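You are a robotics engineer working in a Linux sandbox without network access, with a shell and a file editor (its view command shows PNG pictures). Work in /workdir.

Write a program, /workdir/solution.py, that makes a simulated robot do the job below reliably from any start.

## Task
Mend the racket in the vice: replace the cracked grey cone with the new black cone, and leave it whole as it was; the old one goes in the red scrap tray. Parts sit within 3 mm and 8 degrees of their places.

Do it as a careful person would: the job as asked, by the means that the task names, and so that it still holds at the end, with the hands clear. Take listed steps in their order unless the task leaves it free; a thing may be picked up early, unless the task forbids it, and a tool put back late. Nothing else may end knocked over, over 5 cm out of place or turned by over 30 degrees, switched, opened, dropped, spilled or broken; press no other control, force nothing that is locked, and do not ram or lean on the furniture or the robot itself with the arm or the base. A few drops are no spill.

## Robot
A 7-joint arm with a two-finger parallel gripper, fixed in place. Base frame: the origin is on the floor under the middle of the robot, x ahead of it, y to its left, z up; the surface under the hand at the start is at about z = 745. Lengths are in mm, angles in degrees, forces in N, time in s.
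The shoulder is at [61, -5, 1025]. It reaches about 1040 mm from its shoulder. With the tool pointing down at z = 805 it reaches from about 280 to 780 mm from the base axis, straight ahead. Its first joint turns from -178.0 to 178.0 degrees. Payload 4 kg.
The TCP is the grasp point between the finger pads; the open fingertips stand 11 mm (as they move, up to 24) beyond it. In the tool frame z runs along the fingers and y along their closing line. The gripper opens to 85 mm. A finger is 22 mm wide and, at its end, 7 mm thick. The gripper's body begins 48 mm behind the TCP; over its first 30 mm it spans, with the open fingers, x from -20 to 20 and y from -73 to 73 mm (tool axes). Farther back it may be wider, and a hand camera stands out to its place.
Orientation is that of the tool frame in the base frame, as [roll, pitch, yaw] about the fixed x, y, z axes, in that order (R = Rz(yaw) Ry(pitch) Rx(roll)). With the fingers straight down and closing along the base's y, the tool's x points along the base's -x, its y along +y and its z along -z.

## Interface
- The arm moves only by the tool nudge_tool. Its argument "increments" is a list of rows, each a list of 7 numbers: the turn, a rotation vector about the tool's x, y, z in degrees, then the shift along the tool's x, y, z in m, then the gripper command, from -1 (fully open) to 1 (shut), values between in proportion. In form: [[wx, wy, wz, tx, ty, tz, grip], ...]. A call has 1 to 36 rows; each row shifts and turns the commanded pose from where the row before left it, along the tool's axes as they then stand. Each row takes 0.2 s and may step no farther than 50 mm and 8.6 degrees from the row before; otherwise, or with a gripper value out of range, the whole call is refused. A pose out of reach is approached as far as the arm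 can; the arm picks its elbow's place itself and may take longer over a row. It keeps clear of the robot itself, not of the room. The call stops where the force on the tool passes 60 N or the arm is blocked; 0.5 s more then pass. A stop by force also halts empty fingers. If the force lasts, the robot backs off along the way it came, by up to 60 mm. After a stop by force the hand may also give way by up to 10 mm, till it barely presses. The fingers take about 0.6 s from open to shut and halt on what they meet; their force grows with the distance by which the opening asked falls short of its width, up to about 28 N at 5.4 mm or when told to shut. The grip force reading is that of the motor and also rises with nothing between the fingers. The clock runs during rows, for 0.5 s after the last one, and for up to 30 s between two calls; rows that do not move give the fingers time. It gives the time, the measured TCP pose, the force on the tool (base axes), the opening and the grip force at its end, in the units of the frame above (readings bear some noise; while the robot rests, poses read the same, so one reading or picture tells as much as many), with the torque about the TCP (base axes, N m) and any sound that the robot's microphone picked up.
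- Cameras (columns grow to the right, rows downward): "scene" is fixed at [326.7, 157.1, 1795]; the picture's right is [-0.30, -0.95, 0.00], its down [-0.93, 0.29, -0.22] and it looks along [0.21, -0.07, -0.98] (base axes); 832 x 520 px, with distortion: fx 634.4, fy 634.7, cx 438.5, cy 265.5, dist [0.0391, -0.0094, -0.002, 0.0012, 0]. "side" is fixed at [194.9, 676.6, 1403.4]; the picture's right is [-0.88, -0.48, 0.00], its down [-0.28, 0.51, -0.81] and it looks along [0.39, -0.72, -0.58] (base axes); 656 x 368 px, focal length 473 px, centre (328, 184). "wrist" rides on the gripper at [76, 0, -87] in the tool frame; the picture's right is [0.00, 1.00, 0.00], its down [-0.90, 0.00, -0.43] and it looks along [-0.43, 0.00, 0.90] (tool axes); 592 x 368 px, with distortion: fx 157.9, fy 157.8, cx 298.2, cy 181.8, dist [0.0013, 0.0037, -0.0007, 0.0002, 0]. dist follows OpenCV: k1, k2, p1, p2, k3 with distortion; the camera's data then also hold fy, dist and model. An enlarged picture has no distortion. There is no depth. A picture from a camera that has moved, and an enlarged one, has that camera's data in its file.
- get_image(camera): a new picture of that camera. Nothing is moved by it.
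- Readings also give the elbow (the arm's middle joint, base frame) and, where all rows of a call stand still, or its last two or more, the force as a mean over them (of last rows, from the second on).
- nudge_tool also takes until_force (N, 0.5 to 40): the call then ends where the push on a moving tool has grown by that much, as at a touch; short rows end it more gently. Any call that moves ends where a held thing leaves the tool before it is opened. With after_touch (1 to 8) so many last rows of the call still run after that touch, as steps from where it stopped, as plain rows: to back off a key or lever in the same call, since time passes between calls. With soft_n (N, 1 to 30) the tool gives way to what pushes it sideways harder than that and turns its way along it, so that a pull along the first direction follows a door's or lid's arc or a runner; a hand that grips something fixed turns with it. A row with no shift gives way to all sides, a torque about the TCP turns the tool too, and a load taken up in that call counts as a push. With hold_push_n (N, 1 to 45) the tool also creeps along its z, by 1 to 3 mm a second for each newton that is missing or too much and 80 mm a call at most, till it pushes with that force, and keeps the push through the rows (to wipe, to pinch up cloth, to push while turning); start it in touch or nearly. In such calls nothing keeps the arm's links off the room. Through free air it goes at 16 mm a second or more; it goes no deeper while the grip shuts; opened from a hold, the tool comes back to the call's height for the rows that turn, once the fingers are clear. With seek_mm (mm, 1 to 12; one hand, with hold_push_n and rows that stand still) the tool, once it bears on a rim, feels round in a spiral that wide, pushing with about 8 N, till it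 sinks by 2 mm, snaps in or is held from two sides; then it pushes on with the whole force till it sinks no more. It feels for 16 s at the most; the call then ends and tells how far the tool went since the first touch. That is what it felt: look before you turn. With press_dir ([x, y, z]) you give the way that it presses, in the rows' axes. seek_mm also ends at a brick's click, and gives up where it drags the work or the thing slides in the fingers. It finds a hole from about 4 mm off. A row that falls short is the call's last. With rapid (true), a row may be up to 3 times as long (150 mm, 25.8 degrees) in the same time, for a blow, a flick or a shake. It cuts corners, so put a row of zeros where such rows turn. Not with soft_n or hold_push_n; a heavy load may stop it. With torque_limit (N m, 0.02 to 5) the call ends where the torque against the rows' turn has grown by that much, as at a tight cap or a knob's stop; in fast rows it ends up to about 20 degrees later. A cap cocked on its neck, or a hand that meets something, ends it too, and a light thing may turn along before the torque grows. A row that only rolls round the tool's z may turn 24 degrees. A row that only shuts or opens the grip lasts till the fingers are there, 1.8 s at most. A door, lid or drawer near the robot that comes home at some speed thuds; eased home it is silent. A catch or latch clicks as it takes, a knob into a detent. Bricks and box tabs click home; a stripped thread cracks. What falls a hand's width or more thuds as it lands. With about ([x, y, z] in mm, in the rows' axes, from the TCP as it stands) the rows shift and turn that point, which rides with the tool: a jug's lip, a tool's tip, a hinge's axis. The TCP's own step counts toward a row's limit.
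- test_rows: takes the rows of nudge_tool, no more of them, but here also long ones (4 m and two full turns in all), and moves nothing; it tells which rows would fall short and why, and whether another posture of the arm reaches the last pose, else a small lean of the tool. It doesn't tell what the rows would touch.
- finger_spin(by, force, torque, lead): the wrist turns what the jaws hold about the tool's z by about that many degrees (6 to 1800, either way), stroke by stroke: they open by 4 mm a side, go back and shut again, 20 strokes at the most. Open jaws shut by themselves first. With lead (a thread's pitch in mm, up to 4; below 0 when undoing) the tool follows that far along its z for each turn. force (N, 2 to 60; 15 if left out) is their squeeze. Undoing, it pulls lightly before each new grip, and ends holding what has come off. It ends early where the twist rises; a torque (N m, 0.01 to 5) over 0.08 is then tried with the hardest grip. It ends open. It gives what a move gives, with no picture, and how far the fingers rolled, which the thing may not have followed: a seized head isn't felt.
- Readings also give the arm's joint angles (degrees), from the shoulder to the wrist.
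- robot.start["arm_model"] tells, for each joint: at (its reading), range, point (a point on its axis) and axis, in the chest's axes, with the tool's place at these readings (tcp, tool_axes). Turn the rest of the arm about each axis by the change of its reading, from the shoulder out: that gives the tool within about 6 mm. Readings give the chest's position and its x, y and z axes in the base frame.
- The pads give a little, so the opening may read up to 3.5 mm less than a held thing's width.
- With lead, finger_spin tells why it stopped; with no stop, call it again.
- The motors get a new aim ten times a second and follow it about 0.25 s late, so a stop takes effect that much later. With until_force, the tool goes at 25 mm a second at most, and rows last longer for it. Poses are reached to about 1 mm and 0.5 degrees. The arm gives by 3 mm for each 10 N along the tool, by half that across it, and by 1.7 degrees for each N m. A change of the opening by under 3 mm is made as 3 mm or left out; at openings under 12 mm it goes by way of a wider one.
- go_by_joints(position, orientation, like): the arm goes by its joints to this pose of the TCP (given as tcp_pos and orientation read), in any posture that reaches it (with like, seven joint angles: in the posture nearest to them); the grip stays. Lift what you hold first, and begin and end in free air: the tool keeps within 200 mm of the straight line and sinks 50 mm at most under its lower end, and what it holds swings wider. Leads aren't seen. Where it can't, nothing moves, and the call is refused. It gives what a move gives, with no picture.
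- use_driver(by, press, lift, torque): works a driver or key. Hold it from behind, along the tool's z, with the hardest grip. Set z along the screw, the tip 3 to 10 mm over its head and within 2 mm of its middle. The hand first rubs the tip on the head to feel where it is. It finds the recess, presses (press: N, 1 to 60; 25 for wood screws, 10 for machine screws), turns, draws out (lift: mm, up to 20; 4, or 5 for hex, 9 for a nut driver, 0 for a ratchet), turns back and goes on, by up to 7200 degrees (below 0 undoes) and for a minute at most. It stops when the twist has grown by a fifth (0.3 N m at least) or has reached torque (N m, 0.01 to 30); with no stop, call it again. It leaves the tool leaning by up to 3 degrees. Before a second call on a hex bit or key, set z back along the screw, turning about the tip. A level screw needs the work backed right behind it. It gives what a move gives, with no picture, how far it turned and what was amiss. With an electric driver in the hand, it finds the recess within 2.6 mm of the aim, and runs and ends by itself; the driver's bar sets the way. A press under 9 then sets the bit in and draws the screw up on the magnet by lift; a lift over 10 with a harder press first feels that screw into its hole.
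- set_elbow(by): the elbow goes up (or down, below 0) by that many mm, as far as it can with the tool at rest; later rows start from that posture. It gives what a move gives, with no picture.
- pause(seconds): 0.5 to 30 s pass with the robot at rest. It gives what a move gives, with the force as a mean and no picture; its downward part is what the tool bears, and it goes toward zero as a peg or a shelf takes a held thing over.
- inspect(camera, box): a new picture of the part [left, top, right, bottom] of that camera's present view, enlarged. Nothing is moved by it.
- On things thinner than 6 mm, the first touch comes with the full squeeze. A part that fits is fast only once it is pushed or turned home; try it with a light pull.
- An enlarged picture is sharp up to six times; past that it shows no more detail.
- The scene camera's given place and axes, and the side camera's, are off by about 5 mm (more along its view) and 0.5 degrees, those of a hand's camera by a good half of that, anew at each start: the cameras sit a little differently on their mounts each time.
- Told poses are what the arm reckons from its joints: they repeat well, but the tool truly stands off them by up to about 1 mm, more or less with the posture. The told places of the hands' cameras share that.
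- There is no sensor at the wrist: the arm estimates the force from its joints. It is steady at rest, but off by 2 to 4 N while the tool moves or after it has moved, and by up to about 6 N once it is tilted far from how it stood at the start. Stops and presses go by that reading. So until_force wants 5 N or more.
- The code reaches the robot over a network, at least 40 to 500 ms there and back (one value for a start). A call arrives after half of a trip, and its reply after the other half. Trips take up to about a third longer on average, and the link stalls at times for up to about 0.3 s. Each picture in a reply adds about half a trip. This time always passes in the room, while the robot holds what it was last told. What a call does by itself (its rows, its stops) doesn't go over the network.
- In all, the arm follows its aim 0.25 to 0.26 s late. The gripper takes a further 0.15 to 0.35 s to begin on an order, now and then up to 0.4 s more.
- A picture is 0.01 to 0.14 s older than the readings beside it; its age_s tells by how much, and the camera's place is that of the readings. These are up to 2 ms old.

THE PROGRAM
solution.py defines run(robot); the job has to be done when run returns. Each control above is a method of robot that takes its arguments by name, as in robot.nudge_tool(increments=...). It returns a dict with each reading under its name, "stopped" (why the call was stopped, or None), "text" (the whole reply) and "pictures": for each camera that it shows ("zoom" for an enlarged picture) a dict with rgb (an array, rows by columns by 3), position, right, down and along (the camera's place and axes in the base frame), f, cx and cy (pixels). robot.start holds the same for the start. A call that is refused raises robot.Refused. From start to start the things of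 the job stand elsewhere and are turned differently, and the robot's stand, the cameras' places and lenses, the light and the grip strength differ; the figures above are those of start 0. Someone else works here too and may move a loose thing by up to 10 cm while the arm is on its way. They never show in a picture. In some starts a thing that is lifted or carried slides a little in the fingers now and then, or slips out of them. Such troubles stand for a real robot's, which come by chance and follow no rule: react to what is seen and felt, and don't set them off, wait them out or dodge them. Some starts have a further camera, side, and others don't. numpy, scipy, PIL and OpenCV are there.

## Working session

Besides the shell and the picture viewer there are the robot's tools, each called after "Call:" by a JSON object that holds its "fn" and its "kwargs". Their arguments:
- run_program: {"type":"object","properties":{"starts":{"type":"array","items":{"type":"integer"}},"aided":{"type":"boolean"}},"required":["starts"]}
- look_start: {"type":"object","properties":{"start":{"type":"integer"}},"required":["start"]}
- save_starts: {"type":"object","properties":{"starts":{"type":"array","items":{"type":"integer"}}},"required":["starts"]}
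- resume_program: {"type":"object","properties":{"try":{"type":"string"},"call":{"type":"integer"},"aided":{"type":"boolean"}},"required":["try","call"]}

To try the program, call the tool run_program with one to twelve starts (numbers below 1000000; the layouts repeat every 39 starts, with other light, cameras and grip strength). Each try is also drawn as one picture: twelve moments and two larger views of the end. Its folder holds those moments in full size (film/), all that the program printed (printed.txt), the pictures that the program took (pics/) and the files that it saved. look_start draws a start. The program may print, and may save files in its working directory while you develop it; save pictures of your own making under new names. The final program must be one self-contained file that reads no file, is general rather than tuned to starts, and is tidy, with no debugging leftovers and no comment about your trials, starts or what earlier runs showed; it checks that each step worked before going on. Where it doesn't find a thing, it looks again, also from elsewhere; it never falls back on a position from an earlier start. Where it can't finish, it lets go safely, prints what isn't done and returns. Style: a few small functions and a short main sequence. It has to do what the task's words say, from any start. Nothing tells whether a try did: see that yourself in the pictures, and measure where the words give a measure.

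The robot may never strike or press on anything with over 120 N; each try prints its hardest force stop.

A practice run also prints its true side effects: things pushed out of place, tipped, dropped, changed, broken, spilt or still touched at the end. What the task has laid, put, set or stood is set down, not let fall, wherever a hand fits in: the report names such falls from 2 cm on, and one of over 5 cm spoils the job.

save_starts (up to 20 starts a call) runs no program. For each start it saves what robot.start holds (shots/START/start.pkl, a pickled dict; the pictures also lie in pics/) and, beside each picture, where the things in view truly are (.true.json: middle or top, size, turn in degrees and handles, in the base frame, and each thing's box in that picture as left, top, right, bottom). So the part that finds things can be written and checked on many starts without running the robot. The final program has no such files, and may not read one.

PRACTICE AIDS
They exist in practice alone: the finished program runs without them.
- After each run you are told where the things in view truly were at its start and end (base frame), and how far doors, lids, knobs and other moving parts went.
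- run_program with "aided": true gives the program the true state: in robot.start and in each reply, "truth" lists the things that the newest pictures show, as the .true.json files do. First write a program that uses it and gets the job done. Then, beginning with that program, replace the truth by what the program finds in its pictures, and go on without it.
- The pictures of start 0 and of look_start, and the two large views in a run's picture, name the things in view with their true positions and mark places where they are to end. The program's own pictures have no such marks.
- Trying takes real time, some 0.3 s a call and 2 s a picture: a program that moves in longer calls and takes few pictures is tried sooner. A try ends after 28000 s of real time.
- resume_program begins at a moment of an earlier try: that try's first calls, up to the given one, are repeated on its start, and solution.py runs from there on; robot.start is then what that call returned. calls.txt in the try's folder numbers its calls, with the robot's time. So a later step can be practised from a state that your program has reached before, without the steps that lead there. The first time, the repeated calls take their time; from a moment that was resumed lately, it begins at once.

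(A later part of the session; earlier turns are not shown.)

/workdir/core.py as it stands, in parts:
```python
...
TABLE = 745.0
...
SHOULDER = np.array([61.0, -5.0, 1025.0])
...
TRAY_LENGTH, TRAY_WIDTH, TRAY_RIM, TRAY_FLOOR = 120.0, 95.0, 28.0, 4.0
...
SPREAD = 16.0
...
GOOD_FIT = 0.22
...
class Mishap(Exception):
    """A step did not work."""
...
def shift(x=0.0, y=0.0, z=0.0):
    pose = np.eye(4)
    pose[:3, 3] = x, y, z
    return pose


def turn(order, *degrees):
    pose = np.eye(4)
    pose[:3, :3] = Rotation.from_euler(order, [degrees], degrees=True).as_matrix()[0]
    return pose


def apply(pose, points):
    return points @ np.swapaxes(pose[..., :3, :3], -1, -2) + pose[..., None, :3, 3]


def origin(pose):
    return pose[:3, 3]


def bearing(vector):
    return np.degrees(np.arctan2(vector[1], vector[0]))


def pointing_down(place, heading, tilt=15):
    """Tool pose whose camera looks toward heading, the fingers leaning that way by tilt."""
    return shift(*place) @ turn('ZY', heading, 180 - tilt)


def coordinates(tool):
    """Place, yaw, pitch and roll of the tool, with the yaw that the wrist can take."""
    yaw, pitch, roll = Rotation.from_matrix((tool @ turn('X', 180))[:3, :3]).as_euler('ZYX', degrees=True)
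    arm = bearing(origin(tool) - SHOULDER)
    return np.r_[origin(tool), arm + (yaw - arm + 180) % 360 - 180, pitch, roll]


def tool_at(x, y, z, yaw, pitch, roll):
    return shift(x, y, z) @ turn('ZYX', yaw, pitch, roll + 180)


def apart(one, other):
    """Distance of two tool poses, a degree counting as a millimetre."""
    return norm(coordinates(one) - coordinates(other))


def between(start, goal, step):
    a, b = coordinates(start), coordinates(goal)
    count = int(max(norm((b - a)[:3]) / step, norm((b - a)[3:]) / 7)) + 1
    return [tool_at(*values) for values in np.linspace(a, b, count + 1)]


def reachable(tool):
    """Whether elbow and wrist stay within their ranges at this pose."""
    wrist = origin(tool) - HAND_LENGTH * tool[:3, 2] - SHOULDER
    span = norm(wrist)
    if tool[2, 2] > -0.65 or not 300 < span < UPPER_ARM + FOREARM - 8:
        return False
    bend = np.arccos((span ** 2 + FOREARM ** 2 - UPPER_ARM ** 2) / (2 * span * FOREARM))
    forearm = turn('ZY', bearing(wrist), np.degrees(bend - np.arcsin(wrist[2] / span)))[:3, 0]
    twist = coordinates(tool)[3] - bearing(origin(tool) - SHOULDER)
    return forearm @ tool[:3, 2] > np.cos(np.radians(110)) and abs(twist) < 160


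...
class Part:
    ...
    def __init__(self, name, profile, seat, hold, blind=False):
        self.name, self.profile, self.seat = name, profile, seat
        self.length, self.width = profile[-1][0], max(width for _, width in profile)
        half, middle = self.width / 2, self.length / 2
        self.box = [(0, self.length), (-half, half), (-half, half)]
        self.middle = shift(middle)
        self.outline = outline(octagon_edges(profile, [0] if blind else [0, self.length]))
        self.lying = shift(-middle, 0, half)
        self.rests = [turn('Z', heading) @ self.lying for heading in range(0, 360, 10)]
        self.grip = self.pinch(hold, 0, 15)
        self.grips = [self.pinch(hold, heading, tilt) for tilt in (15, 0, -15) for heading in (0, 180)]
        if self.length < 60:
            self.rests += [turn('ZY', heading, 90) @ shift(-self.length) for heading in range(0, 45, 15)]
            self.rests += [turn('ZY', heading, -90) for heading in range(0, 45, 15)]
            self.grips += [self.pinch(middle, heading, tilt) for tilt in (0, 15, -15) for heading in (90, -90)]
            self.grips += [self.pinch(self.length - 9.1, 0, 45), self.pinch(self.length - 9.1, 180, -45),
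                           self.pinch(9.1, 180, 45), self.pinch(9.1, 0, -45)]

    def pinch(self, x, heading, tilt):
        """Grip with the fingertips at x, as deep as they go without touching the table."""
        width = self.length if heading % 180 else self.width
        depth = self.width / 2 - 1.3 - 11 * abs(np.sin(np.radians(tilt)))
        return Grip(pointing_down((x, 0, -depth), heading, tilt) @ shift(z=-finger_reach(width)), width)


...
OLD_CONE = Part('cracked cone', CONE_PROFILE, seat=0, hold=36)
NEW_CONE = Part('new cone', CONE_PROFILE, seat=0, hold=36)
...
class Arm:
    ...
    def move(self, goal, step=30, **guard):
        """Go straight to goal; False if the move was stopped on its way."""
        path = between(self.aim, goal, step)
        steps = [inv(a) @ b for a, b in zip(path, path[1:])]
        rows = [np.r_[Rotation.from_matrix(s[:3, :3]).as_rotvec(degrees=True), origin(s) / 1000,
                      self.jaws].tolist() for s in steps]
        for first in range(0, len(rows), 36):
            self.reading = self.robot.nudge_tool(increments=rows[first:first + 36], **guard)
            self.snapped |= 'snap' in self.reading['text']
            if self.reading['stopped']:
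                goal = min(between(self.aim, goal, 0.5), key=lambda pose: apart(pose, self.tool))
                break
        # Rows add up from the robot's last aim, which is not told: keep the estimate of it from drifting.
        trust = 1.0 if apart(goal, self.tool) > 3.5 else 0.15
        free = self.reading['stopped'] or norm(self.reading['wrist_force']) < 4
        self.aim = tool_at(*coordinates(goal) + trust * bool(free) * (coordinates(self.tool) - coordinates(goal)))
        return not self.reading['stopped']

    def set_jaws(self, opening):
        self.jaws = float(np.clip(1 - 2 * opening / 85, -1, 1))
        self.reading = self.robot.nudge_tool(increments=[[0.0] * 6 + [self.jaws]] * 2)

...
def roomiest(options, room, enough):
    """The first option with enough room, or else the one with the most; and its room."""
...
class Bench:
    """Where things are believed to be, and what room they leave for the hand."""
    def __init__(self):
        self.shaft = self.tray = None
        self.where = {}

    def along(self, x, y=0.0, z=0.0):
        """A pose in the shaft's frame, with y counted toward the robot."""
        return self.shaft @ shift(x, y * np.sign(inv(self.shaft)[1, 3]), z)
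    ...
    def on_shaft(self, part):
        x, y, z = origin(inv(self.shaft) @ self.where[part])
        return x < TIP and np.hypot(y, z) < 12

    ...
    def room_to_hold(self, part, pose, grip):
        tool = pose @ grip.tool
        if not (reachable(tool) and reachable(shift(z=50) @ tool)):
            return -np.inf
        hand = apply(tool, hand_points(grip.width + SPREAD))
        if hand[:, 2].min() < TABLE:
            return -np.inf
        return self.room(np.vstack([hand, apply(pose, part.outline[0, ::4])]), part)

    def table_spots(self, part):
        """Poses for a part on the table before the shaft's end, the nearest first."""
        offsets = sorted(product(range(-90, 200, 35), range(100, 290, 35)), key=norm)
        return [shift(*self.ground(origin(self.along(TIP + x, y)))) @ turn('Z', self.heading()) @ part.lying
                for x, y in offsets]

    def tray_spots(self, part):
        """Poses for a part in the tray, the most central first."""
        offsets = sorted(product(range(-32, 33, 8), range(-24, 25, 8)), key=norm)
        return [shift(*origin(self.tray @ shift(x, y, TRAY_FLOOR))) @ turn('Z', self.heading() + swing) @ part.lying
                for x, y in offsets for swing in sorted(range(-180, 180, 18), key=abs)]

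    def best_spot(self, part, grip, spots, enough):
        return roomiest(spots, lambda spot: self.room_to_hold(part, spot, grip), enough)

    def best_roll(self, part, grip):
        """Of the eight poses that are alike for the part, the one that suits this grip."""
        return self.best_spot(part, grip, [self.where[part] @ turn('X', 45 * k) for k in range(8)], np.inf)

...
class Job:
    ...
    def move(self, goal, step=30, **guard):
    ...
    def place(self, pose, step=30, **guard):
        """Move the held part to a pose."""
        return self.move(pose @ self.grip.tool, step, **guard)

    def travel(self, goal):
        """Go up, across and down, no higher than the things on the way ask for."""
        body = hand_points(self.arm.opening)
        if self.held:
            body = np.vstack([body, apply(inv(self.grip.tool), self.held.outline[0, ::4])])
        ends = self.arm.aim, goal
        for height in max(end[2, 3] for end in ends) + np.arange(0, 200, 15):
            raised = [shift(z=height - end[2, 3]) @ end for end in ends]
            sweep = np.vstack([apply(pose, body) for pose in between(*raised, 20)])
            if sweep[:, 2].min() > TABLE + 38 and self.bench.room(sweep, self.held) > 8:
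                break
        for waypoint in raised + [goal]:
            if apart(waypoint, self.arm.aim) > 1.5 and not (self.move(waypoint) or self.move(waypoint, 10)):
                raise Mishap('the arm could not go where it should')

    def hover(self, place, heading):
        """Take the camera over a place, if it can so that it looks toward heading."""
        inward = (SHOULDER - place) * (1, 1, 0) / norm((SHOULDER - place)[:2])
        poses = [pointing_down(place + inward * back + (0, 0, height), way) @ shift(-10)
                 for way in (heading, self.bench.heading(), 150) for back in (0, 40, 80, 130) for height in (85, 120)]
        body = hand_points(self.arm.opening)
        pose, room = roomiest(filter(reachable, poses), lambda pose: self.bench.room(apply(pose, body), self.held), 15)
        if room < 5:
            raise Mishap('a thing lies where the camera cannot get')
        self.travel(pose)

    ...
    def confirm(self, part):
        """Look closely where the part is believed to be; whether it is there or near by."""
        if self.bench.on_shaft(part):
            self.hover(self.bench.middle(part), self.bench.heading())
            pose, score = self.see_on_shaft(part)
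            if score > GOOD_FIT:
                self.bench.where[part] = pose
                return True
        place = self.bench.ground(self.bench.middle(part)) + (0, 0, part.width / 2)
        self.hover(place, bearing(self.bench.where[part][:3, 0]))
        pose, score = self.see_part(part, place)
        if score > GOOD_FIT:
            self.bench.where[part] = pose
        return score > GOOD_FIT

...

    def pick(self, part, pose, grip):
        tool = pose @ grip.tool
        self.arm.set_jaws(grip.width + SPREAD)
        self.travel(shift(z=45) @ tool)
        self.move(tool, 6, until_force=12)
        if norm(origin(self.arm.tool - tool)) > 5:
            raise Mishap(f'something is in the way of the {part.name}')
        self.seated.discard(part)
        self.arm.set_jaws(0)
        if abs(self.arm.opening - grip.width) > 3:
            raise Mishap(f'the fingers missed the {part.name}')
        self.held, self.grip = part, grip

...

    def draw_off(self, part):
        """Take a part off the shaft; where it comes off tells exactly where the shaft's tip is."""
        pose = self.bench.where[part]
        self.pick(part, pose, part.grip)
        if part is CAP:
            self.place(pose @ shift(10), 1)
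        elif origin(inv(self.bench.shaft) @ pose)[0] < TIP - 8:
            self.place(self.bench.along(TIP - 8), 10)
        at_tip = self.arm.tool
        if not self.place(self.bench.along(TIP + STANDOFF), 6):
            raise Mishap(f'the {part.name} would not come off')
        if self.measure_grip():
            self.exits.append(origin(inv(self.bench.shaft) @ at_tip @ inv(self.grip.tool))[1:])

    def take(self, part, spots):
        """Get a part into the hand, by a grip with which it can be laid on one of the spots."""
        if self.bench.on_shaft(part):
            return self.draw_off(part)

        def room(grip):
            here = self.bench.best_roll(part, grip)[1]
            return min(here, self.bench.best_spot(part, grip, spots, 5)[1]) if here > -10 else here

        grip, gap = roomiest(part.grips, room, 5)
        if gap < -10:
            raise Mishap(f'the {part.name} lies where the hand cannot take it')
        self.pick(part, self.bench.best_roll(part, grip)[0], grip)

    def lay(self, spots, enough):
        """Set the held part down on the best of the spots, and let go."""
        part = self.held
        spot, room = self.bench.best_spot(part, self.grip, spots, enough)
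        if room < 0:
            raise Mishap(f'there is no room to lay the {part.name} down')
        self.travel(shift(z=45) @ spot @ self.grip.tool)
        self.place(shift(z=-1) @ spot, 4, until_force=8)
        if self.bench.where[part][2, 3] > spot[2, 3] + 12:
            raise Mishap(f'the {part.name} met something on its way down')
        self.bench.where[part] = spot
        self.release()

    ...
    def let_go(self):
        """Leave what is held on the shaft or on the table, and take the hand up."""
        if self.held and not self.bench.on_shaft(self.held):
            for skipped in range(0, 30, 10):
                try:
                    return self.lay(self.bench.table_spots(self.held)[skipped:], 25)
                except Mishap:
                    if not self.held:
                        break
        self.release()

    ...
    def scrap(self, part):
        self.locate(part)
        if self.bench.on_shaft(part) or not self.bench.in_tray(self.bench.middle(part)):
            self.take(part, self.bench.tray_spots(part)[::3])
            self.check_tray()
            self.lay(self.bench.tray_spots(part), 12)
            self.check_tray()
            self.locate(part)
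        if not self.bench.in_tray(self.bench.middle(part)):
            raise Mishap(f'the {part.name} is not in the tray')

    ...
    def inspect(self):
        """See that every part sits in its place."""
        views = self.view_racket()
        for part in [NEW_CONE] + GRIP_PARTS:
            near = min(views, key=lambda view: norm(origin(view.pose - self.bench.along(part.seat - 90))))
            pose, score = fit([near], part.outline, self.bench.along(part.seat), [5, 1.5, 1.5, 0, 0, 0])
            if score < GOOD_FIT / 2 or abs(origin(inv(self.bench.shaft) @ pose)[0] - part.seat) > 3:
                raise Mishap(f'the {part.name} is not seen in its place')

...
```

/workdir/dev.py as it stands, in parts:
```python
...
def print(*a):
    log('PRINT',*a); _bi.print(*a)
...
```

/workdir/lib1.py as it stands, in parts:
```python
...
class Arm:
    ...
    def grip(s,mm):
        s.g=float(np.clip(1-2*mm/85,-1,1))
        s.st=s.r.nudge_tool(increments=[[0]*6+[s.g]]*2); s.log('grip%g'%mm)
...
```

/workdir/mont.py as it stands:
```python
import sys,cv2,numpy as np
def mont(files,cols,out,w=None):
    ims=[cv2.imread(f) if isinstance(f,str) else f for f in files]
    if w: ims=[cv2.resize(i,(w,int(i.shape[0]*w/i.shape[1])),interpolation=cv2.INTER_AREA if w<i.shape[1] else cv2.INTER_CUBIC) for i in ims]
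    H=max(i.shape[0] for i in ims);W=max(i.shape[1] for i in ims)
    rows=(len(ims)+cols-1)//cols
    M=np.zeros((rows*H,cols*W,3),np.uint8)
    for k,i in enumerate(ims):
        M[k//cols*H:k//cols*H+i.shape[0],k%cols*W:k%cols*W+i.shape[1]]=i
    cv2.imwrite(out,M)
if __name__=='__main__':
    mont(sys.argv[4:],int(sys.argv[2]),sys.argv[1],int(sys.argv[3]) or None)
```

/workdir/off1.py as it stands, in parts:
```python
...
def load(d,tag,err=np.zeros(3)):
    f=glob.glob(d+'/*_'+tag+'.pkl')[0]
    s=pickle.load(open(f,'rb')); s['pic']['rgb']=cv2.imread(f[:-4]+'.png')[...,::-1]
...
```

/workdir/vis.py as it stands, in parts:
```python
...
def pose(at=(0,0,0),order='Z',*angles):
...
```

```bash
cd /workdir; ls shots | wc -l; ls shots/3 shots/3/pics 2>/dev/null; cat tab.py; cat off1.py | head -40; cat off3.py; python3 -c "
import json,glob
f=glob.glob('shots/3/**/*scene*.true.json',recursive=True)[0]; print(json.dumps(json.load(open(f)))[:2500])"
```

```text
39
shots/3:
pics
start.pkl

shots/3/pics:
000_scene.json
000_scene.png
000_scene.true.json
000_side.json
000_side.png
000_side.true.json
000_wrist.json
000_wrist.png
000_wrist.true.json
import json,pickle,glob
for i in range(39):
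    s=pickle.load(open(f'shots/{i}/start.pkl','rb'))
    d={}
    for f in glob.glob(f'shots/{i}/pics/*.true.json'):
        for t in json.load(open(f))['things']:
            if 'centre' in t: d[t['name']]=t
    print(i,'tcp',s['tcp_pos'],s['orientation'],list(s['pictures']), s['chest position'], s['pictures']['scene']['position'])
    print('    ',' | '.join(f"{n.split()[-2][:4]}{n.split()[-1][:4]} {[int(x) for x in t['centre']]} y{t['yaw']:.0f} t{t['tilt']}" for n,t in sorted(d.items())))
from core import *
import pickle,glob,time
np.set_printoptions(precision=1,suppress=True,linewidth=200)
NAMES={CAP:'white butt cap',RING:'balance ring',HANDLE:'orange racket handle',COLLAR:'blue collar',OLD_CONE:'cracked grey cone',NEW_CONE:'new black cone'}
def load(d,tag,err=np.zeros(3)):
    f=glob.glob(d+'/*_'+tag+'.pkl')[0]
    s=pickle.load(open(f,'rb')); s['pic']['rgb']=cv2.imread(f[:-4]+'.png')[...,::-1]
    s['view']=View(s['pic'],err); s['T']={x['name']:x for x in s.get('truth') or [] if 'centre' in x}
    s['tool']=np.eye(4); s['tool'][:3,:3]=s['R']; s['tool'][:3,3]=s['p']
    return s
def calib(d):
    s=load(d,'fingers'); m,sc=fit([s['view']],finger_outline(),s['tool'],[10,10,12,0,0,1.2])
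    return s['view'].pose[:3,:3].T@(origin(s['tool'])-origin(m)),sc
if __name__=='__main__':
  ims=[]
  for d in sorted(glob.glob('runs/008*')):
    e,sc=calib(d); s=load(d,'surveyA',e); v=s['view']; g=guess_shaft(v); T=s['T']
    M=v.colours(); ims.append((np.dstack([M['blue'],M['orange']*.6,np.maximum(M['red'],M['orange'])])*255).astype(np.uint8)[:230])
    true=np.array(T['cracked grey cone']['centre'])-[0,22.5,0]
    print(d,e,round(sc,2),None if g is None else (origin(g)-true,bearing(g[:3,0])),[(p.round(),int(a)) for p,a in v.blobs(M['red'],TABLE+15)[:2]],T.get('red scrap tray',{}).get('centre'))
    if g is None: continue
    t=time.time(); vs=[load(d,t,e)['view'] for t in('racket','above_cap')]
    m,sc=fit(vs,racket_outline(),g@shift(130),[15,15,6,0,0,6],shift(-130),blurs=(6,3,1))
    print('    racket',apply(m,np.array([[TIP,0,0]]))[0]-true-[0,TIP,0],round(bearing(m[:3,0]),2),round(sc,2),round(time.time()-t,1))
  from mont import mont; mont(ims,3,'v/m.png',444)
from off1 import *
KEY=dict(cap=CAP,ring=RING,handle=HANDLE,collar=COLLAR,old=OLD_CONE,new=NEW_CONE)
d='runs/008_start329'; e,_=calib(d); ims=[]
for k,tag in [('cap','pick'),('ring','pick'),('old','laid'),('collar','pick')]:
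    P=KEY[k]; s=load(d,tag+'_'+k,e); c=np.array(s['T'][NAMES[P]]['centre']); v=s['view']
    t,st=fit([v],P.outline,shift(c[0],c[1],TABLE)@turn('Z',90),[6,6,0,0,0,10],P.lying)
    m,sc=fit_resting(v,P.outline,P.rests,np.r_[c[:2]+[3.3,-7.1],TABLE],22)
    print(k,v.rgb.shape,v.focal,[(b,v.agreement(v.edges([b]),P.outline,np.array([t,m])).round(2).tolist()) for b in (1,2,3,4)])
    im=v.rgb[...,::-1].astype(np.uint8).copy(); f=v.edges([2]); mag=np.hypot(f[...,0],f[...,1])
    px=v.project(P.outline[0],m)
    im2=np.dstack([np.clip(mag*400,0,255).astype(np.uint8)]*3)
    for p in px: cv2.circle(im,(int(p.real),int(p.imag)),0,(0,255,0),-1)
    ims+=[im[60:280,180:420],im2[60:280,180:420]]
from mont import mont; mont(ims,4,'v/m.png',360)
{"time_s": 0.0, "things": [{"name": "new black cone", "centre": [426.0, 44.0, 758.0], "size": [25.0, 25.0, 45.0], "yaw": 107.0, "tilt": 90, "foot_top_z": [745.0, 770.0], "box": [448, 302, 474, 321]}, {"name": "blue collar", "centre": [646.0, 112.0, 804.0], "size": [27.0, 27.0, 14.0], "yaw": -90.0, "tilt": 90, "foot_top_z": [791.0, 818.0], "box": [410, 185, 418, 202]}, {"name": "orange racket handle", "centre": [646.0, 184.0, 804.0], "size": [25.0, 25.0, 130.0], "yaw": 90.0, "tilt": 90, "foot_top_z": [792.0, 817.0], "box": [340, 187, 411, 207]}, {"name": "balance ring", "centre": [646.0, 254.0, 804.0], "size": [24.0, 24.0, 10.0], "yaw": -90.0, "tilt": 90, "foot_top_z": [792.0, 816.0], "box": [334, 193, 342, 207]}, {"name": "white butt cap", "centre": [646.0, 271.0, 805.0], "size": [30.0, 30.0, 22.0], "yaw": -90.0, "tilt": 90, "foot_top_z": [790.0, 820.0], "box": [322, 192, 337, 209]}, {"name": "cracked grey cone", "centre": [646.0, 83.0, 804.0], "size": [25.0, 25.0, 45.0], "yaw": -90.0, "tilt": 90, "foot_top_z": [792.0, 817.0], "box": [418, 185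, 442, 200]}, {"name": "red scrap tray", "top": [624.0, 210.0, 749.0], "size": [114.0, 89.0], "yaw": -12.0}]}
```

```bash
cd /workdir; cat > plan1.py <<'E'
import json,glob,time,sys,core
from core import *
np.set_printoptions(precision=1,suppress=True,linewidth=200)
def truth(i):
    d={}
    for f in glob.glob(f'shots/{i}/pics/*.true.json'):
        for t in json.load(open(f))['things']: d.setdefault(t['name'],t)
    return d
def bench(i):
    d=truth(i); b=Bench()
    c=np.array(d['blue collar']['centre']); b.shaft=shift(c[0],c[1]-52,804.5)@turn('Z',90)
    t=d.get('red scrap tray'); 
    if t: b.tray=shift(*t['top'][:2],TABLE)@turn('Z',t['yaw'])
    n=d.get('new black cone')
    if n: b.where[NEW_CONE]=shift(*n['centre'][:2],TABLE)@turn('Z',n['yaw'])@NEW_CONE.lying
    return b,d
if __name__=='__main__':
  for i in range(39):
    b,d=bench(i)
    if b.tray is None: print(i,'no tray'); continue
    out=[]
    for H in (50,80):
        def rth(part,pose,grip):
            if not reachable(shift(z=H)@pose@grip.tool): return -np.inf
            return Bench.room_to_hold(b,part,pose,grip)
        b.room_to_hold=rth
        m,r=b.best_spot(OLD_CONE,OLD_CONE.grip,b.tray_spots(OLD_CONE),12); out.append(round(r,1))
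    alt=[round(b.best_spot(OLD_CONE,g,b.tray_spots(OLD_CONE),12)[1],1) for g in OLD_CONE.grips] if out[-1]<6 else ''
    print(i,origin(b.shaft)[:2],'tray rel',origin(inv(b.shaft)@b.tray)[:2],round(bearing(b.tray[:3,0])),out,np.array(alt))
E
python3 plan1.py
```

```text
0 [646. 110.] tray rel [ 61. 147.] 34 [np.float64(14.5), np.float64(14.5)] 
1 [646. 110.] tray rel [75. 42.] -146 [np.float64(10.9), np.float64(10.9)] 
2 [646. 110.] tray rel [ 32. 128.] 153 [np.float64(13.5), np.float64(13.5)] 
3 [646.  60.] tray rel [150.  22.] -12 [np.float64(8.2), np.float64(8.2)] 
4 [596. 160.] tray rel [282.   0.] 154 [np.float64(11.9), np.float64(11.9)] 
5 [596.  10.] tray rel [253.   4.] -156 [np.float64(11.7), np.float64(11.7)] 
6 [596.  10.] tray rel [258. -32.] -7 [np.float64(10.7), np.float64(10.7)] 
7 [646. 110.] tray rel [41. 97.] 68 [np.float64(14.5), np.float64(14.5)] 
8 [696.  10.] tray rel [230.  96.] 66 [np.float64(12.3), np.float64(12.3)] 
9 [646.  60.] tray rel [142.  25.] -154 [np.float64(6.6), np.float64(6.6)] 
10 [596. 110.] tray rel [ 85. -78.] -69 [np.float64(10.6), np.float64(10.6)] 
11 [696. -40.] tray rel [173.  18.] 68 [np.float64(1.1), np.float64(1.1)] [1.1 1.4 4.  4.  1.4 4.1 6.4 6.4 5.8 5.8 5.8 5.8 2.4 2.4 2.2 2.4]
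12 [596.  10.] tray rel [ 21. 184.] -3 [np.float64(14.5), np.float64(14.5)] 
13 [596.  10.] tray rel [166. -28.] -156 [np.float64(1.0), np.float64(1.0)] [ 1.   1.   6.1  5.6  4.7  5.4  3.7  3.7 -0.7 -0.7  1.1  1.1 -0.9 -0.9 -0.9 -0.9]
14 [596.  10.] tray rel [285.  -8.] 1 [np.float64(12.1), np.float64(12.1)] 
15 [696. -40.] tray rel [ 50. 161.] -169 [np.float64(12.7), np.float64(12.7)] 
16 [646.  10.] tray rel [151. 123.] -76 [np.float64(14.5), np.float64(14.5)] 
17 [646.  60.] tray rel [183.  33.] -73 [np.float64(10.1), np.float64(10.1)] 
18 [646.  60.] tray rel [208.  78.] -126 [np.float64(12.5), np.float64(12.5)] 
19 [696. 110.] tray rel [ 55. 113.] -176 [np.float64(14.5), np.float64(14.5)] 
20 [596.  10.] tray rel [123. -69.] -111 [np.float64(14.5), np.float64(14.5)] 
21 [696.  60.] tray rel [ 91. 157.] -56 [np.float64(14.5), np.float64(14.5)] 
22 [596.  60.] tray rel [ 31. 124.] -151 [np.float64(12.7), np.float64(12.7)] 
23 [596. -40.] tray rel [302.  30.] 146 [np.float64(14.5), np.float64(14.5)] 
24 [646. 110.] tray rel [ 46. -66.] -77 [np.float64(8.9), np.float64(8.9)] 
25 [646. -40.] tray rel [260. -18.] 11 [np.float64(10.4), np.float64(10.4)] 
26 [596. 110.] tray rel [117. 101.] -27 [np.float64(13.5), np.float64(13.5)] 
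27 [596. 110.] tray rel [191. -93.] -23 [np.float64(11.9), np.float64(11.9)] 
28 [596. -40.] tray rel [ 84. 109.] -162 [np.float64(14.5), np.float64(14.5)] 
29 [596. -40.] tray rel [ 70. -78.] 62 [np.float64(13.1), np.float64(13.1)] 
30 [646. 160.] tray rel [224.   5.] 127 [np.float64(7.4), np.float64(7.4)] 
31 [ 696. -190.] tray rel [ 66. -18.] -127 [np.float64(-0.1), np.float64(-0.1)] [-0.1 -0.1  3.1 -0.1  0.8  0.6  3.5  3.5 -1.1 -1.1  0.5  0.5 -1.9 -1.9 -1.9 -1.9]
32 [596.  10.] tray rel [ 55. -32.] 111 [np.float64(-0.4), np.float64(-0.4)] [-0.4 -0.6  5.6  4.   2.2  6.6  5.6  5.6 -0.5 -0.5  4.5  4.5 -2.3 -2.3 -2.3 -2.3]
33 [696. -40.] tray rel [250. -23.] -175 [np.float64(9.1), np.float64(9.1)] 
34 [596.  10.] tray rel [ 39. 154.] -143 [np.float64(14.5), np.float64(14.5)] 
35 [596. 110.] tray rel [239. -73.] 80 [np.float64(13.1), np.float64(13.1)] 
36 [596. -40.] tray rel [ 11. 165.] 38 [np.float64(14.5), np.float64(14.5)] 
37 [696.  60.] tray rel [277.   9.] -83 [np.float64(13.8), np.float64(13.8)] 
38 [646.  60.] tray rel [235. -11.] -38 [np.float64(10.3), np.float64(10.3)] 
```

```bash
cd /workdir; cp core.py core_v1.py; python3 - <<'E'
s=open('core.py').read()
def rep(a,b):
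    global s
    assert s.count(a)==1,(s.count(a),a); s=s.replace(a,b)
rep('''def reachable(tool):''','''def inward(place):
    """The level direction from a place toward the robot."""
    return (SHOULDER - place) * (1, 1, 0) / norm((SHOULDER - place)[:2])


def routes(start, goal):
    """Waypoints that lead up from start and across to over goal; the low and straight routes first."""
    for height in min(start[2, 3], goal[2, 3]) + np.arange(0, 300, 15):
        up, over = (shift(z=max(height - end[2, 3], 0)) @ end for end in (start, goal))
        yield [up, over]
        halfway = tool_at(*(coordinates(up) + coordinates(over)) / 2)
        yield [up, shift(*100 * inward(origin(halfway))) @ halfway, over]


def reachable(tool):''')
rep('''        for first in range(0, len(rows), 36):
            self.reading = self.robot.nudge_tool(increments=rows[first:first + 36], **guard)
            self.snapped |= 'snap' in self.reading['text']
            if self.reading['stopped']:
                goal = min(between(self.aim, goal, 0.5), key=lambda pose: apart(pose, self.tool))
                break
''','''        for first in range(0, len(rows), 36):
            self.reading = self.robot.nudge_tool(increments=rows[first:first + 36], **guard)
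            self.snapped |= 'snap' in self.reading['text']
            stopped = bool(self.reading['stopped']) or 'out of reach' in self.reading['text']
            if stopped:
                goal = min(between(self.aim, goal, 0.5), key=lambda pose: apart(pose, self.tool))
                break
''')
rep('''        free = self.reading['stopped'] or norm(self.reading['wrist_force']) < 4
        self.aim = tool_at(*coordinates(goal) + trust * bool(free) * (coordinates(self.tool) - coordinates(goal)))
        return not self.reading['stopped']
''','''        if stopped or norm(self.reading['wrist_force']) < 4:
            goal = tool_at(*coordinates(goal) + trust * (coordinates(self.tool) - coordinates(goal)))
        self.aim = goal
        return not stopped
''')
rep('''        """Go up, across and down, no higher than the things on the way ask for."""''','''        """Go by the lowest route that clears the things on the way and stays within reach."""''')
rep('''        ends = self.arm.aim, goal
        for height in max(end[2, 3] for end in ends) + np.arange(0, 200, 15):
            raised = [shift(z=height - end[2, 3]) @ end for end in ends]
            sweep = np.vstack([apply(pose, body) for pose in between(*raised, 20)])
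            if sweep[:, 2].min() > TABLE + 38 and self.bench.room(sweep, self.held) > 8:
                break
        for waypoint in raised + [goal]:
''','''
        def room(route):
            poses = [pose for leg in zip(route, route[1:]) for pose in between(*leg, 20)]
            sweep = np.vstack([apply(pose, body) for pose in poses])
            gap = min(self.bench.room(sweep, self.held), sweep[:, 2].min() - TABLE - TRAY_RIM)
            return gap if all(map(reachable, poses)) else min(gap, 4)

        for waypoint in roomiest(routes(self.arm.aim, goal), room, 10)[0] + [goal]:
''')
rep('''        inward = (SHOULDER - place) * (1, 1, 0) / norm((SHOULDER - place)[:2])
        poses = [pointing_down(place + inward * back''','''        poses = [pointing_down(place + inward(place) * back''')
rep('''        self.where = {}

''','''        self.where = {}
        self.blocked = []

''')
rep('''        if not (reachable(tool) and reachable(shift(z=50) @ tool)):
            return -np.inf
''','''        if not (reachable(tool) and reachable(shift(z=80) @ tool)) or any(apart(tool, b) < 15 for b in self.blocked):
            return -np.inf
''')
rep('''    def pick(self, part, pose, grip):
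        tool = pose @ grip.tool
        self.arm.set_jaws(grip.width + SPREAD)
        self.travel(shift(z=45) @ tool)
        self.move(tool, 6, until_force=12)
        if norm(origin(self.arm.tool - tool)) > 5:
            raise Mishap(f'something is in the way of the {part.name}')
        self.seated.discard(part)
''','''    def descend(self, tool, force, slack):
        """Come down to a tool pose from above, stopping at a touch."""
        self.travel(shift(z=45) @ tool)
        for limit in (force, force + 4):
            self.move(tool, 5, until_force=limit)
            if norm(origin(self.arm.tool - tool)) < slack:
                return
        self.bench.blocked.append(tool)
        raise Mishap('the hand met something on its way down')

    def pick(self, part, pose, grip):
        self.arm.set_jaws(grip.width + SPREAD)
        self.descend(pose @ grip.tool, 10, 5)
        self.seated.discard(part)
''')
rep('''    def draw_off(self, part):
        """Take a part off the shaft; where it comes off tells exactly where the shaft's tip is."""
        pose = self.bench.where[part]
        self.pick(part, pose, part.grip)
''','''    def draw_off(self, part, grip):
        """Take a part off the shaft; where it comes off tells exactly where the shaft's tip is."""
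        pose = self.bench.where[part]
        self.pick(part, pose, grip)
''')
rep('''        if self.bench.on_shaft(part):
            return self.draw_off(part)

        def room(grip):
            here = self.bench.best_roll(part, grip)[1]
            return min(here, self.bench.best_spot(part, grip, spots, 5)[1]) if here > -10 else here

''','''        def room_there(grip):
            return self.bench.best_spot(part, grip, spots, 5)[1]

        def room(grip):
            here = self.bench.best_roll(part, grip)[1]
            return min(here, room_there(grip)) if here > -10 else here

        if self.bench.on_shaft(part):
            return self.draw_off(part, roomiest([part.grip, part.upright_grip], room_there, 5)[0])
''')
rep('''        self.grip = self.pinch(hold, 0, 15)
''','''        self.grip, self.upright_grip = self.pinch(hold, 0, 15), self.pinch(hold, 0, 0)
''')
rep('''        self.travel(shift(z=45) @ spot @ self.grip.tool)
        self.place(shift(z=-1) @ spot, 4, until_force=8)
        if self.bench.where[part][2, 3] > spot[2, 3] + 12:
            raise Mishap(f'the {part.name} met something on its way down')
''','''        self.descend(shift(z=-1) @ spot @ self.grip.tool, 8, 12)
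''')
rep('''            for skipped in range(0, 30, 10):
                try:
                    return self.lay(self.bench.table_spots(self.held)[skipped:], 25)
''','''            for _ in range(3):
                try:
                    return self.lay(self.bench.table_spots(self.held), 25)
''')
rep('''            self.draw_off(part)
''','''            self.draw_off(part, part.grip)
''')
rep('''            self.take(part, self.bench.tray_spots(part)[::3])
''','''            self.take(part, self.bench.tray_spots(part))
''')
rep('''[5, 1.5, 1.5, 0, 0, 0])
            if score < GOOD_FIT / 2 or abs(origin(inv(self.bench.shaft) @ pose)[0] - part.seat) > 3:''','''[7, 1.5, 1.5, 0, 0, 0])
            if score < GOOD_FIT / 2 or abs(origin(inv(self.bench.shaft) @ pose)[0] - part.seat) > 5:''')
open('core.py','w').write(s)
E
cat core.py dev.py > solution.py; python3 -c "import solution"; python3 -c "
L=[3,5,6,7,13,17,27,29,30,31,32,11]; print([l+78 for l in L])"
```

```text
[81, 83, 84, 85, 91, 95, 105, 107, 108, 109, 110, 89]
```

Call:
{"fn": "run_program", "kwargs": {"starts": [81,83,84,85,91,95,105,107,108,109,110,89]}}

```text
start 81: the program ran to its end; ended at 367 s after 190 calls; force stops 0; side effects: none; picture: runs/011_start81/film.png
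truly, at the start (base frame, mm): new black cone middle [426.0, 44.0, 758.0], turned 107.0 degrees; blue collar middle [646.0, 112.0, 804.0], turned -90.0 degrees; orange racket handle middle [646.0, 185.0, 804.0], turned 90.0 degrees; balance ring middle [646.0, 255.0, 804.0], turned -90.0 degrees; white butt cap middle [646.0, 271.0, 805.0], turned -90.0 degrees; cracked grey cone middle [646.0, 83.0, 804.0], turned -90.0 degrees; red scrap tray top [624.0, 210.0, 749.0], turned -12.0 degrees
truly, at the end (base frame, mm): new black cone middle [646.0, 83.0, 804.0], turned 180.0 degrees; blue collar middle [646.0, 112.0, 804.0], turned 180.0 degrees; orange racket handle middle [646.0, 184.0, 804.0], turned 0.0 degrees; balance ring middle [646.0, 254.0, 804.0], turned -180.0 degrees; white butt cap middle [646.0, 271.0, 805.0], turned -3.0 degrees; cracked grey cone middle [608.0, 212.0, 761.0], turned 0.0 degrees; red scrap tray top [624.0, 210.0, 749.0], turned -12.0 degrees; red scrap tray middle [624.0, 210.0, 759.0], turned -12.0 degrees; handle leaflet middle [887.0, 54.0, 878.0], turned -85.0 degrees
The racket is mended and the cracked cone is in the tray.

start 83: the program ran to its end; ended at 366 s after 197 calls; force stops 0; side effects: none; picture: runs/011_start83/film.png
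truly, at the start (base frame, mm): new black cone middle [505.0, -151.0, 758.0], turned 72.0 degrees; blue collar middle [596.0, 62.0, 804.0], turned -90.0 degrees; orange racket handle middle [596.0, 135.0, 804.0], turned 90.0 degrees; balance ring middle [596.0, 205.0, 804.0], turned -90.0 degrees; white butt cap middle [596.0, 221.0, 805.0], turned -90.0 degrees; cracked grey cone middle [596.0, 33.0, 804.0], turned -90.0 degrees; red scrap tray top [592.0, 263.0, 749.0], turned -156.0 degrees; red scrap tray middle [592.0, 263.0, 759.0], turned -156.0 degrees; handle leaflet middle [852.0, -10.0, 878.0], turned -91.0 degrees
truly, at the end (base frame, mm): new black cone middle [596.0, 33.0, 804.0], turned -180.0 degrees; blue collar middle [596.0, 62.0, 804.0], turned -180.0 degrees; orange racket handle middle [596.0, 134.0, 804.0], turned -180.0 degrees; balance ring middle [596.0, 204.0, 804.0], turned -180.0 degrees; white butt cap middle [596.0, 221.0, 805.0], turned 0.0 degrees; cracked grey cone middle [584.0, 264.0, 763.0], turned -75.0 degrees; red scrap tray top [592.0, 263.0, 749.0], turned -156.0 degrees; red scrap tray middle [592.0, 263.0, 759.0], turned -156.0 degrees; handle leaflet middle [852.0, -10.0, 878.0], turned -91.0 degrees
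The racket is mended and the cracked cone is in the tray.

start 84: the program ran to its end; ended at 301 s after 180 calls; force stops 0; side effects: none; picture: runs/011_start84/film.png
truly, at the start (base frame, mm): new black cone middle [447.0, -128.0, 758.0], turned 113.0 degrees; blue collar middle [596.0, 62.0, 804.0], turned -90.0 degrees; orange racket handle middle [596.0, 135.0, 804.0], turned 90.0 degrees; balance ring middle [596.0, 205.0, 804.0], turned -90.0 degrees; white butt cap middle [596.0, 221.0, 805.0], turned -90.0 degrees; cracked grey cone middle [596.0, 33.0, 804.0], turned -90.0 degrees; red scrap tray top [628.0, 268.0, 749.0], turned -7.0 degrees; red scrap tray middle [628.0, 268.0, 759.0], turned -7.0 degrees
truly, at the end (base frame, mm): new black cone middle [596.0, 33.0, 805.0], turned -169.0 degrees; blue collar middle [596.0, 62.0, 805.0], turned -175.0 degrees; orange racket handle middle [596.0, 134.0, 804.0], turned -180.0 degrees; balance ring middle [596.0, 204.0, 804.0], turned 0.0 degrees; white butt cap middle [596.0, 221.0, 805.0], turned -1.0 degrees; cracked grey cone middle [626.0, 259.0, 761.0], turned 54.0 degrees; red scrap tray top [628.0, 268.0, 749.0], turned -7.0 degrees; red scrap tray middle [628.0, 268.0, 759.0], turned -7.0 degrees; handle leaflet middle [844.0, 160.0, 878.0], turned -92.0 degrees
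The racket is mended and the cracked cone is in the tray.

start 85: the program ran to its end; ended at 347 s after 188 calls; force stops 0; side effects: none; picture: runs/011_start85/film.png
truly, at the start (base frame, mm): new black cone middle [553.0, 24.0, 758.0], turned 65.0 degrees; blue collar middle [646.0, 162.0, 804.0], turned -90.0 degrees; orange racket handle middle [646.0, 234.0, 804.0], turned 90.0 degrees; balance ring middle [646.0, 304.0, 804.0], turned -90.0 degrees; white butt cap middle [646.0, 321.0, 805.0], turned -90.0 degrees; cracked grey cone middle [646.0, 133.0, 804.0], turned -90.0 degrees; red scrap tray top [549.0, 151.0, 749.0], turned 68.0 degrees; red scrap tray middle [549.0, 151.0, 759.0], turned 68.0 degrees
truly, at the end (base frame, mm): new black cone middle [646.0, 133.0, 804.0], turned 0.0 degrees; blue collar middle [646.0, 162.0, 804.0], turned 0.0 degrees; orange racket handle middle [646.0, 234.0, 804.0], turned -180.0 degrees; balance ring middle [646.0, 304.0, 804.0], turned -180.0 degrees; white butt cap middle [646.0, 321.0, 805.0], turned 0.0 degrees; cracked grey cone middle [547.0, 150.0, 761.0], turned 163.0 degrees; red scrap tray top [549.0, 151.0, 749.0], turned 68.0 degrees; red scrap tray middle [549.0, 151.0, 759.0], turned 68.0 degrees; handle leaflet middle [892.0, 175.0, 878.0], turned -100.0 degrees
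The racket is mended and the cracked cone is in the tray.

start 91: the program ran to its end; ended at 347 s after 192 calls; force stops 0; side effects: none; picture: runs/011_start91/film.png
truly, at the start (base frame, mm): new black cone middle [371.0, -70.0, 758.0], turned 95.0 degrees; blue collar middle [596.0, 62.0, 804.0], turned -90.0 degrees; orange racket handle middle [596.0, 135.0, 804.0], turned 90.0 degrees; balance ring middle [596.0, 205.0, 804.0], turned -90.0 degrees; white butt cap middle [596.0, 221.0, 805.0], turned -90.0 degrees; cracked grey cone middle [596.0, 33.0, 804.0], turned -90.0 degrees; red scrap tray middle [624.0, 176.0, 759.0], turned -156.0 degrees
truly, at the end (base frame, mm): new black cone middle [596.0, 33.0, 805.0], turned -177.0 degrees; blue collar middle [596.0, 62.0, 804.0], turned -180.0 degrees; orange racket handle middle [596.0, 134.0, 804.0], turned -180.0 degrees; balance ring middle [596.0, 204.0, 804.0], turned -180.0 degrees; white butt cap middle [596.0, 221.0, 805.0], turned -180.0 degrees; cracked grey cone middle [643.0, 174.0, 761.0], turned 180.0 degrees; red scrap tray top [624.0, 176.0, 749.0], turned -156.0 degrees; red scrap tray middle [624.0, 176.0, 759.0], turned -156.0 degrees; handle leaflet middle [843.0, 55.0, 878.0], turned -92.0 degrees
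The racket is mended and the cracked cone is in the tray.

start 95: the program ran to its end; ended at 334 s after 182 calls; force stops 0; side effects: none; picture: runs/011_start95/film.png
truly, at the start (base frame, mm): new black cone middle [469.0, -84.0, 758.0], turned 99.0 degrees; blue collar middle [646.0, 112.0, 804.0], turned -90.0 degrees; orange racket handle middle [646.0, 185.0, 804.0], turned 90.0 degrees; balance ring middle [646.0, 255.0, 804.0], turned -90.0 degrees; white butt cap middle [646.0, 271.0, 805.0], turned -90.0 degrees; cracked grey cone middle [646.0, 83.0, 804.0], turned -90.0 degrees; red scrap tray top [613.0, 243.0, 749.0], turned -73.0 degrees; red scrap tray middle [613.0, 243.0, 759.0], turned -73.0 degrees
truly, at the end (base frame, mm): new black cone middle [646.0, 83.0, 804.0], turned -180.0 degrees; blue collar middle [646.0, 112.0, 805.0], turned 180.0 degrees; orange racket handle middle [646.0, 184.0, 804.0], turned 0.0 degrees; balance ring middle [646.0, 254.0, 804.0], turned 0.0 degrees; white butt cap middle [646.0, 271.0, 805.0], turned -1.0 degrees; cracked grey cone middle [600.0, 255.0, 761.0], turned -18.0 degrees; red scrap tray top [613.0, 243.0, 749.0], turned -73.0 degrees; red scrap tray middle [613.0, 243.0, 759.0], turned -73.0 degrees; handle leaflet middle [848.0, 206.0, 878.0], turned -94.0 degrees
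The racket is mended and the cracked cone is in the tray.

start 105: the program ran to its end; ended at 388 s after 195 calls; force stops 0; side effects: none; picture: runs/011_start105/film.png
truly, at the start (base frame, mm): new black cone middle [375.0, -22.0, 758.0], turned 59.0 degrees; blue collar middle [596.0, 162.0, 804.0], turned -90.0 degrees; orange racket handle middle [596.0, 235.0, 804.0], turned 90.0 degrees; balance ring middle [596.0, 305.0, 804.0], turned -90.0 degrees; white butt cap middle [596.0, 321.0, 805.0], turned -90.0 degrees; cracked grey cone middle [596.0, 133.0, 804.0], turned -90.0 degrees; red scrap tray top [689.0, 301.0, 749.0], turned -23.0 degrees
truly, at the end (base frame, mm): new black cone middle [596.0, 133.0, 804.0], turned -180.0 degrees; blue collar middle [596.0, 162.0, 804.0], turned -180.0 degrees; orange racket handle middle [596.0, 234.0, 804.0], turned -180.0 degrees; balance ring middle [596.0, 304.0, 804.0], turned -180.0 degrees; white butt cap middle [596.0, 321.0, 805.0], turned -1.0 degrees; cracked grey cone middle [690.0, 301.0, 763.0], turned 81.0 degrees; red scrap tray top [689.0, 301.0, 749.0], turned -23.0 degrees; red scrap tray middle [689.0, 301.0, 759.0], turned -23.0 degrees; handle leaflet middle [880.0, 210.0, 878.0], turned -90.0 degrees
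The racket is mended and the cracked cone is in the tray.

start 107: the program ran to its end; ended at 313 s after 186 calls; force stops 0; side effects: none; picture: runs/011_start107/film.png
truly, at the start (base frame, mm): new black cone middle [383.0, -84.0, 758.0], turned 77.0 degrees; blue collar middle [596.0, 12.0, 804.0], turned -90.0 degrees; orange racket handle middle [596.0, 85.0, 804.0], turned 90.0 degrees; balance ring middle [596.0, 155.0, 804.0], turned -90.0 degrees; white butt cap middle [596.0, 171.0, 805.0], turned -90.0 degrees; cracked grey cone middle [596.0, -17.0, 804.0], turned -90.0 degrees; red scrap tray top [674.0, 30.0, 749.0], turned 62.0 degrees
truly, at the end (base frame, mm): new black cone middle [596.0, -17.0, 804.0], turned 0.0 degrees; blue collar middle [596.0, 12.0, 804.0], turned 0.0 degrees; orange racket handle middle [596.0, 84.0, 804.0], turned 0.0 degrees; balance ring middle [596.0, 154.0, 804.0], turned 0.0 degrees; white butt cap middle [596.0, 171.0, 805.0], turned 0.0 degrees; cracked grey cone middle [673.0, 28.0, 761.0], turned -18.0 degrees; red scrap tray top [674.0, 30.0, 749.0], turned 62.0 degrees; red scrap tray middle [674.0, 30.0, 759.0], turned 62.0 degrees; handle leaflet middle [871.0, 26.0, 878.0], turned -93.0 degrees
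The racket is mended and the cracked cone is in the tray.

start 108: the program ran to its end; ended at 355 s after 189 calls; force stops 0; side effects: none; picture: runs/011_start108/film.png
truly, at the start (base frame, mm): new black cone middle [526.0, 103.0, 758.0], turned 65.0 degrees; blue collar middle [646.0, 212.0, 804.0], turned -90.0 degrees; orange racket handle middle [646.0, 284.0, 804.0], turned 90.0 degrees; balance ring middle [646.0, 354.0, 804.0], turned -90.0 degrees; white butt cap middle [646.0, 371.0, 805.0], turned -90.0 degrees; cracked grey cone middle [646.0, 183.0, 804.0], turned -90.0 degrees; red scrap tray top [641.0, 384.0, 749.0], turned 127.0 degrees; red scrap tray middle [641.0, 384.0, 759.0], turned 127.0 degrees
truly, at the end (base frame, mm): new black cone middle [646.0, 182.0, 804.0], turned -180.0 degrees; blue collar middle [646.0, 212.0, 804.0], turned 0.0 degrees; orange racket handle middle [646.0, 284.0, 804.0], turned 0.0 degrees; balance ring middle [646.0, 354.0, 804.0], turned 180.0 degrees; white butt cap middle [646.0, 371.0, 805.0], turned 0.0 degrees; cracked grey cone middle [628.0, 401.0, 761.0], turned -53.0 degrees; red scrap tray top [641.0, 384.0, 749.0], turned 127.0 degrees; red scrap tray middle [641.0, 384.0, 759.0], turned 127.0 degrees; handle leaflet middle [902.0, 383.0, 878.0], turned -91.0 degrees
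The racket is mended and the cracked cone is in the tray.

start 109: the program ran to its end; ended at 312 s after 181 calls; force stops 0; side effects: none; picture: runs/011_start109/film.png
truly, at the start (base frame, mm): new black cone middle [546.0, -237.0, 758.0], turned 52.0 degrees; blue collar middle [696.0, -138.0, 804.0], turned -90.0 degrees; orange racket handle middle [696.0, -65.0, 804.0], turned 90.0 degrees; balance ring middle [696.0, 5.0, 804.0], turned -90.0 degrees; white butt cap middle [696.0, 21.0, 805.0], turned -90.0 degrees; cracked grey cone middle [696.0, -167.0, 804.0], turned -90.0 degrees; red scrap tray top [714.0, -124.0, 749.0], turned -127.0 degrees
truly, at the end (base frame, mm): new black cone middle [696.0, -167.0, 804.0], turned 0.0 degrees; blue collar middle [696.0, -138.0, 804.0], turned -180.0 degrees; orange racket handle middle [696.0, -66.0, 804.0], turned -180.0 degrees; balance ring middle [696.0, 4.0, 804.0], turned -180.0 degrees; white butt cap middle [696.0, 21.0, 805.0], turned 0.0 degrees; cracked grey cone middle [732.0, -129.0, 761.0], turned 180.0 degrees; red scrap tray middle [714.0, -124.0, 759.0], turned -127.0 degrees; handle leaflet middle [980.0, -14.0, 878.0], turned -91.0 degrees
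The racket is mended and the cracked cone is in the tray.

start 110: the program ran to its end; ended at 331 s after 182 calls; force stops 0; side effects: none; picture: runs/011_start110/film.png
truly, at the start (base frame, mm): new black cone middle [424.0, -27.0, 758.0], turned 95.0 degrees; blue collar middle [596.0, 62.0, 804.0], turned -90.0 degrees; orange racket handle middle [596.0, 134.0, 804.0], turned 90.0 degrees; balance ring middle [596.0, 204.0, 804.0], turned -90.0 degrees; white butt cap middle [596.0, 221.0, 805.0], turned -90.0 degrees; cracked grey cone middle [596.0, 33.0, 804.0], turned -90.0 degrees; red scrap tray middle [628.0, 65.0, 759.0], turned 111.0 degrees
truly, at the end (base frame, mm): new black cone middle [596.0, 32.0, 804.0], turned 0.0 degrees; blue collar middle [596.0, 62.0, 804.0], turned 180.0 degrees; orange racket handle middle [596.0, 134.0, 804.0], turned 180.0 degrees; balance ring middle [596.0, 204.0, 804.0], turned 180.0 degrees; white butt cap middle [596.0, 221.0, 805.0], turned -5.0 degrees; cracked grey cone middle [640.0, 58.0, 761.0], turned 180.0 degrees; red scrap tray middle [628.0, 65.0, 759.0], turned 111.0 degrees; handle leaflet middle [850.0, 18.0, 878.0], turned -92.0 degrees
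The racket is mended and the cracked cone is in the tray.

start 89: the program ran to its end; ended at 413 s after 258 calls; force stops 0; side effects: none; picture: runs/011_start89/film.png
truly, at the start (base frame, mm): new black cone middle [546.0, -43.0, 758.0], turned 57.0 degrees; blue collar middle [696.0, 12.0, 804.0], turned -90.0 degrees; orange racket handle middle [696.0, 84.0, 804.0], turned 90.0 degrees; balance ring middle [696.0, 154.0, 804.0], turned -90.0 degrees; white butt cap middle [696.0, 171.0, 805.0], turned -90.0 degrees; cracked grey cone middle [696.0, -17.0, 804.0], turned -90.0 degrees; red scrap tray top [678.0, 133.0, 749.0], turned 68.0 degrees; red scrap tray middle [678.0, 133.0, 759.0], turned 68.0 degrees
truly, at the end (base frame, mm): new black cone middle [546.0, -43.0, 758.0], turned 57.0 degrees; blue collar middle [597.0, 363.0, 758.0], turned -18.0 degrees; orange racket handle middle [526.0, 83.0, 757.0], turned -176.0 degrees; balance ring middle [597.0, 294.0, 757.0], turned 90.0 degrees; white butt cap middle [561.0, 224.0, 760.0], turned -90.0 degrees; cracked grey cone middle [664.0, 120.0, 761.0], turned 162.0 degrees; red scrap tray top [678.0, 133.0, 749.0], turned 68.0 degrees; red scrap tray middle [678.0, 133.0, 759.0], turned 68.0 degrees; handle leaflet middle [873.0, 125.0, 878.0], turned -87.0 degrees
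scrap: the cracked cone was not found
scrap: the cracked cone was not found
scrap: the cracked cone was not found
scrap: the cracked cone was not found
scrap: the cracked cone was not found
Stopped: the cracked cone was not found. Not done: scrap cracked cone, mount new cone, mount collar, mount handle, mount balance ring, mount butt cap, inspect
```

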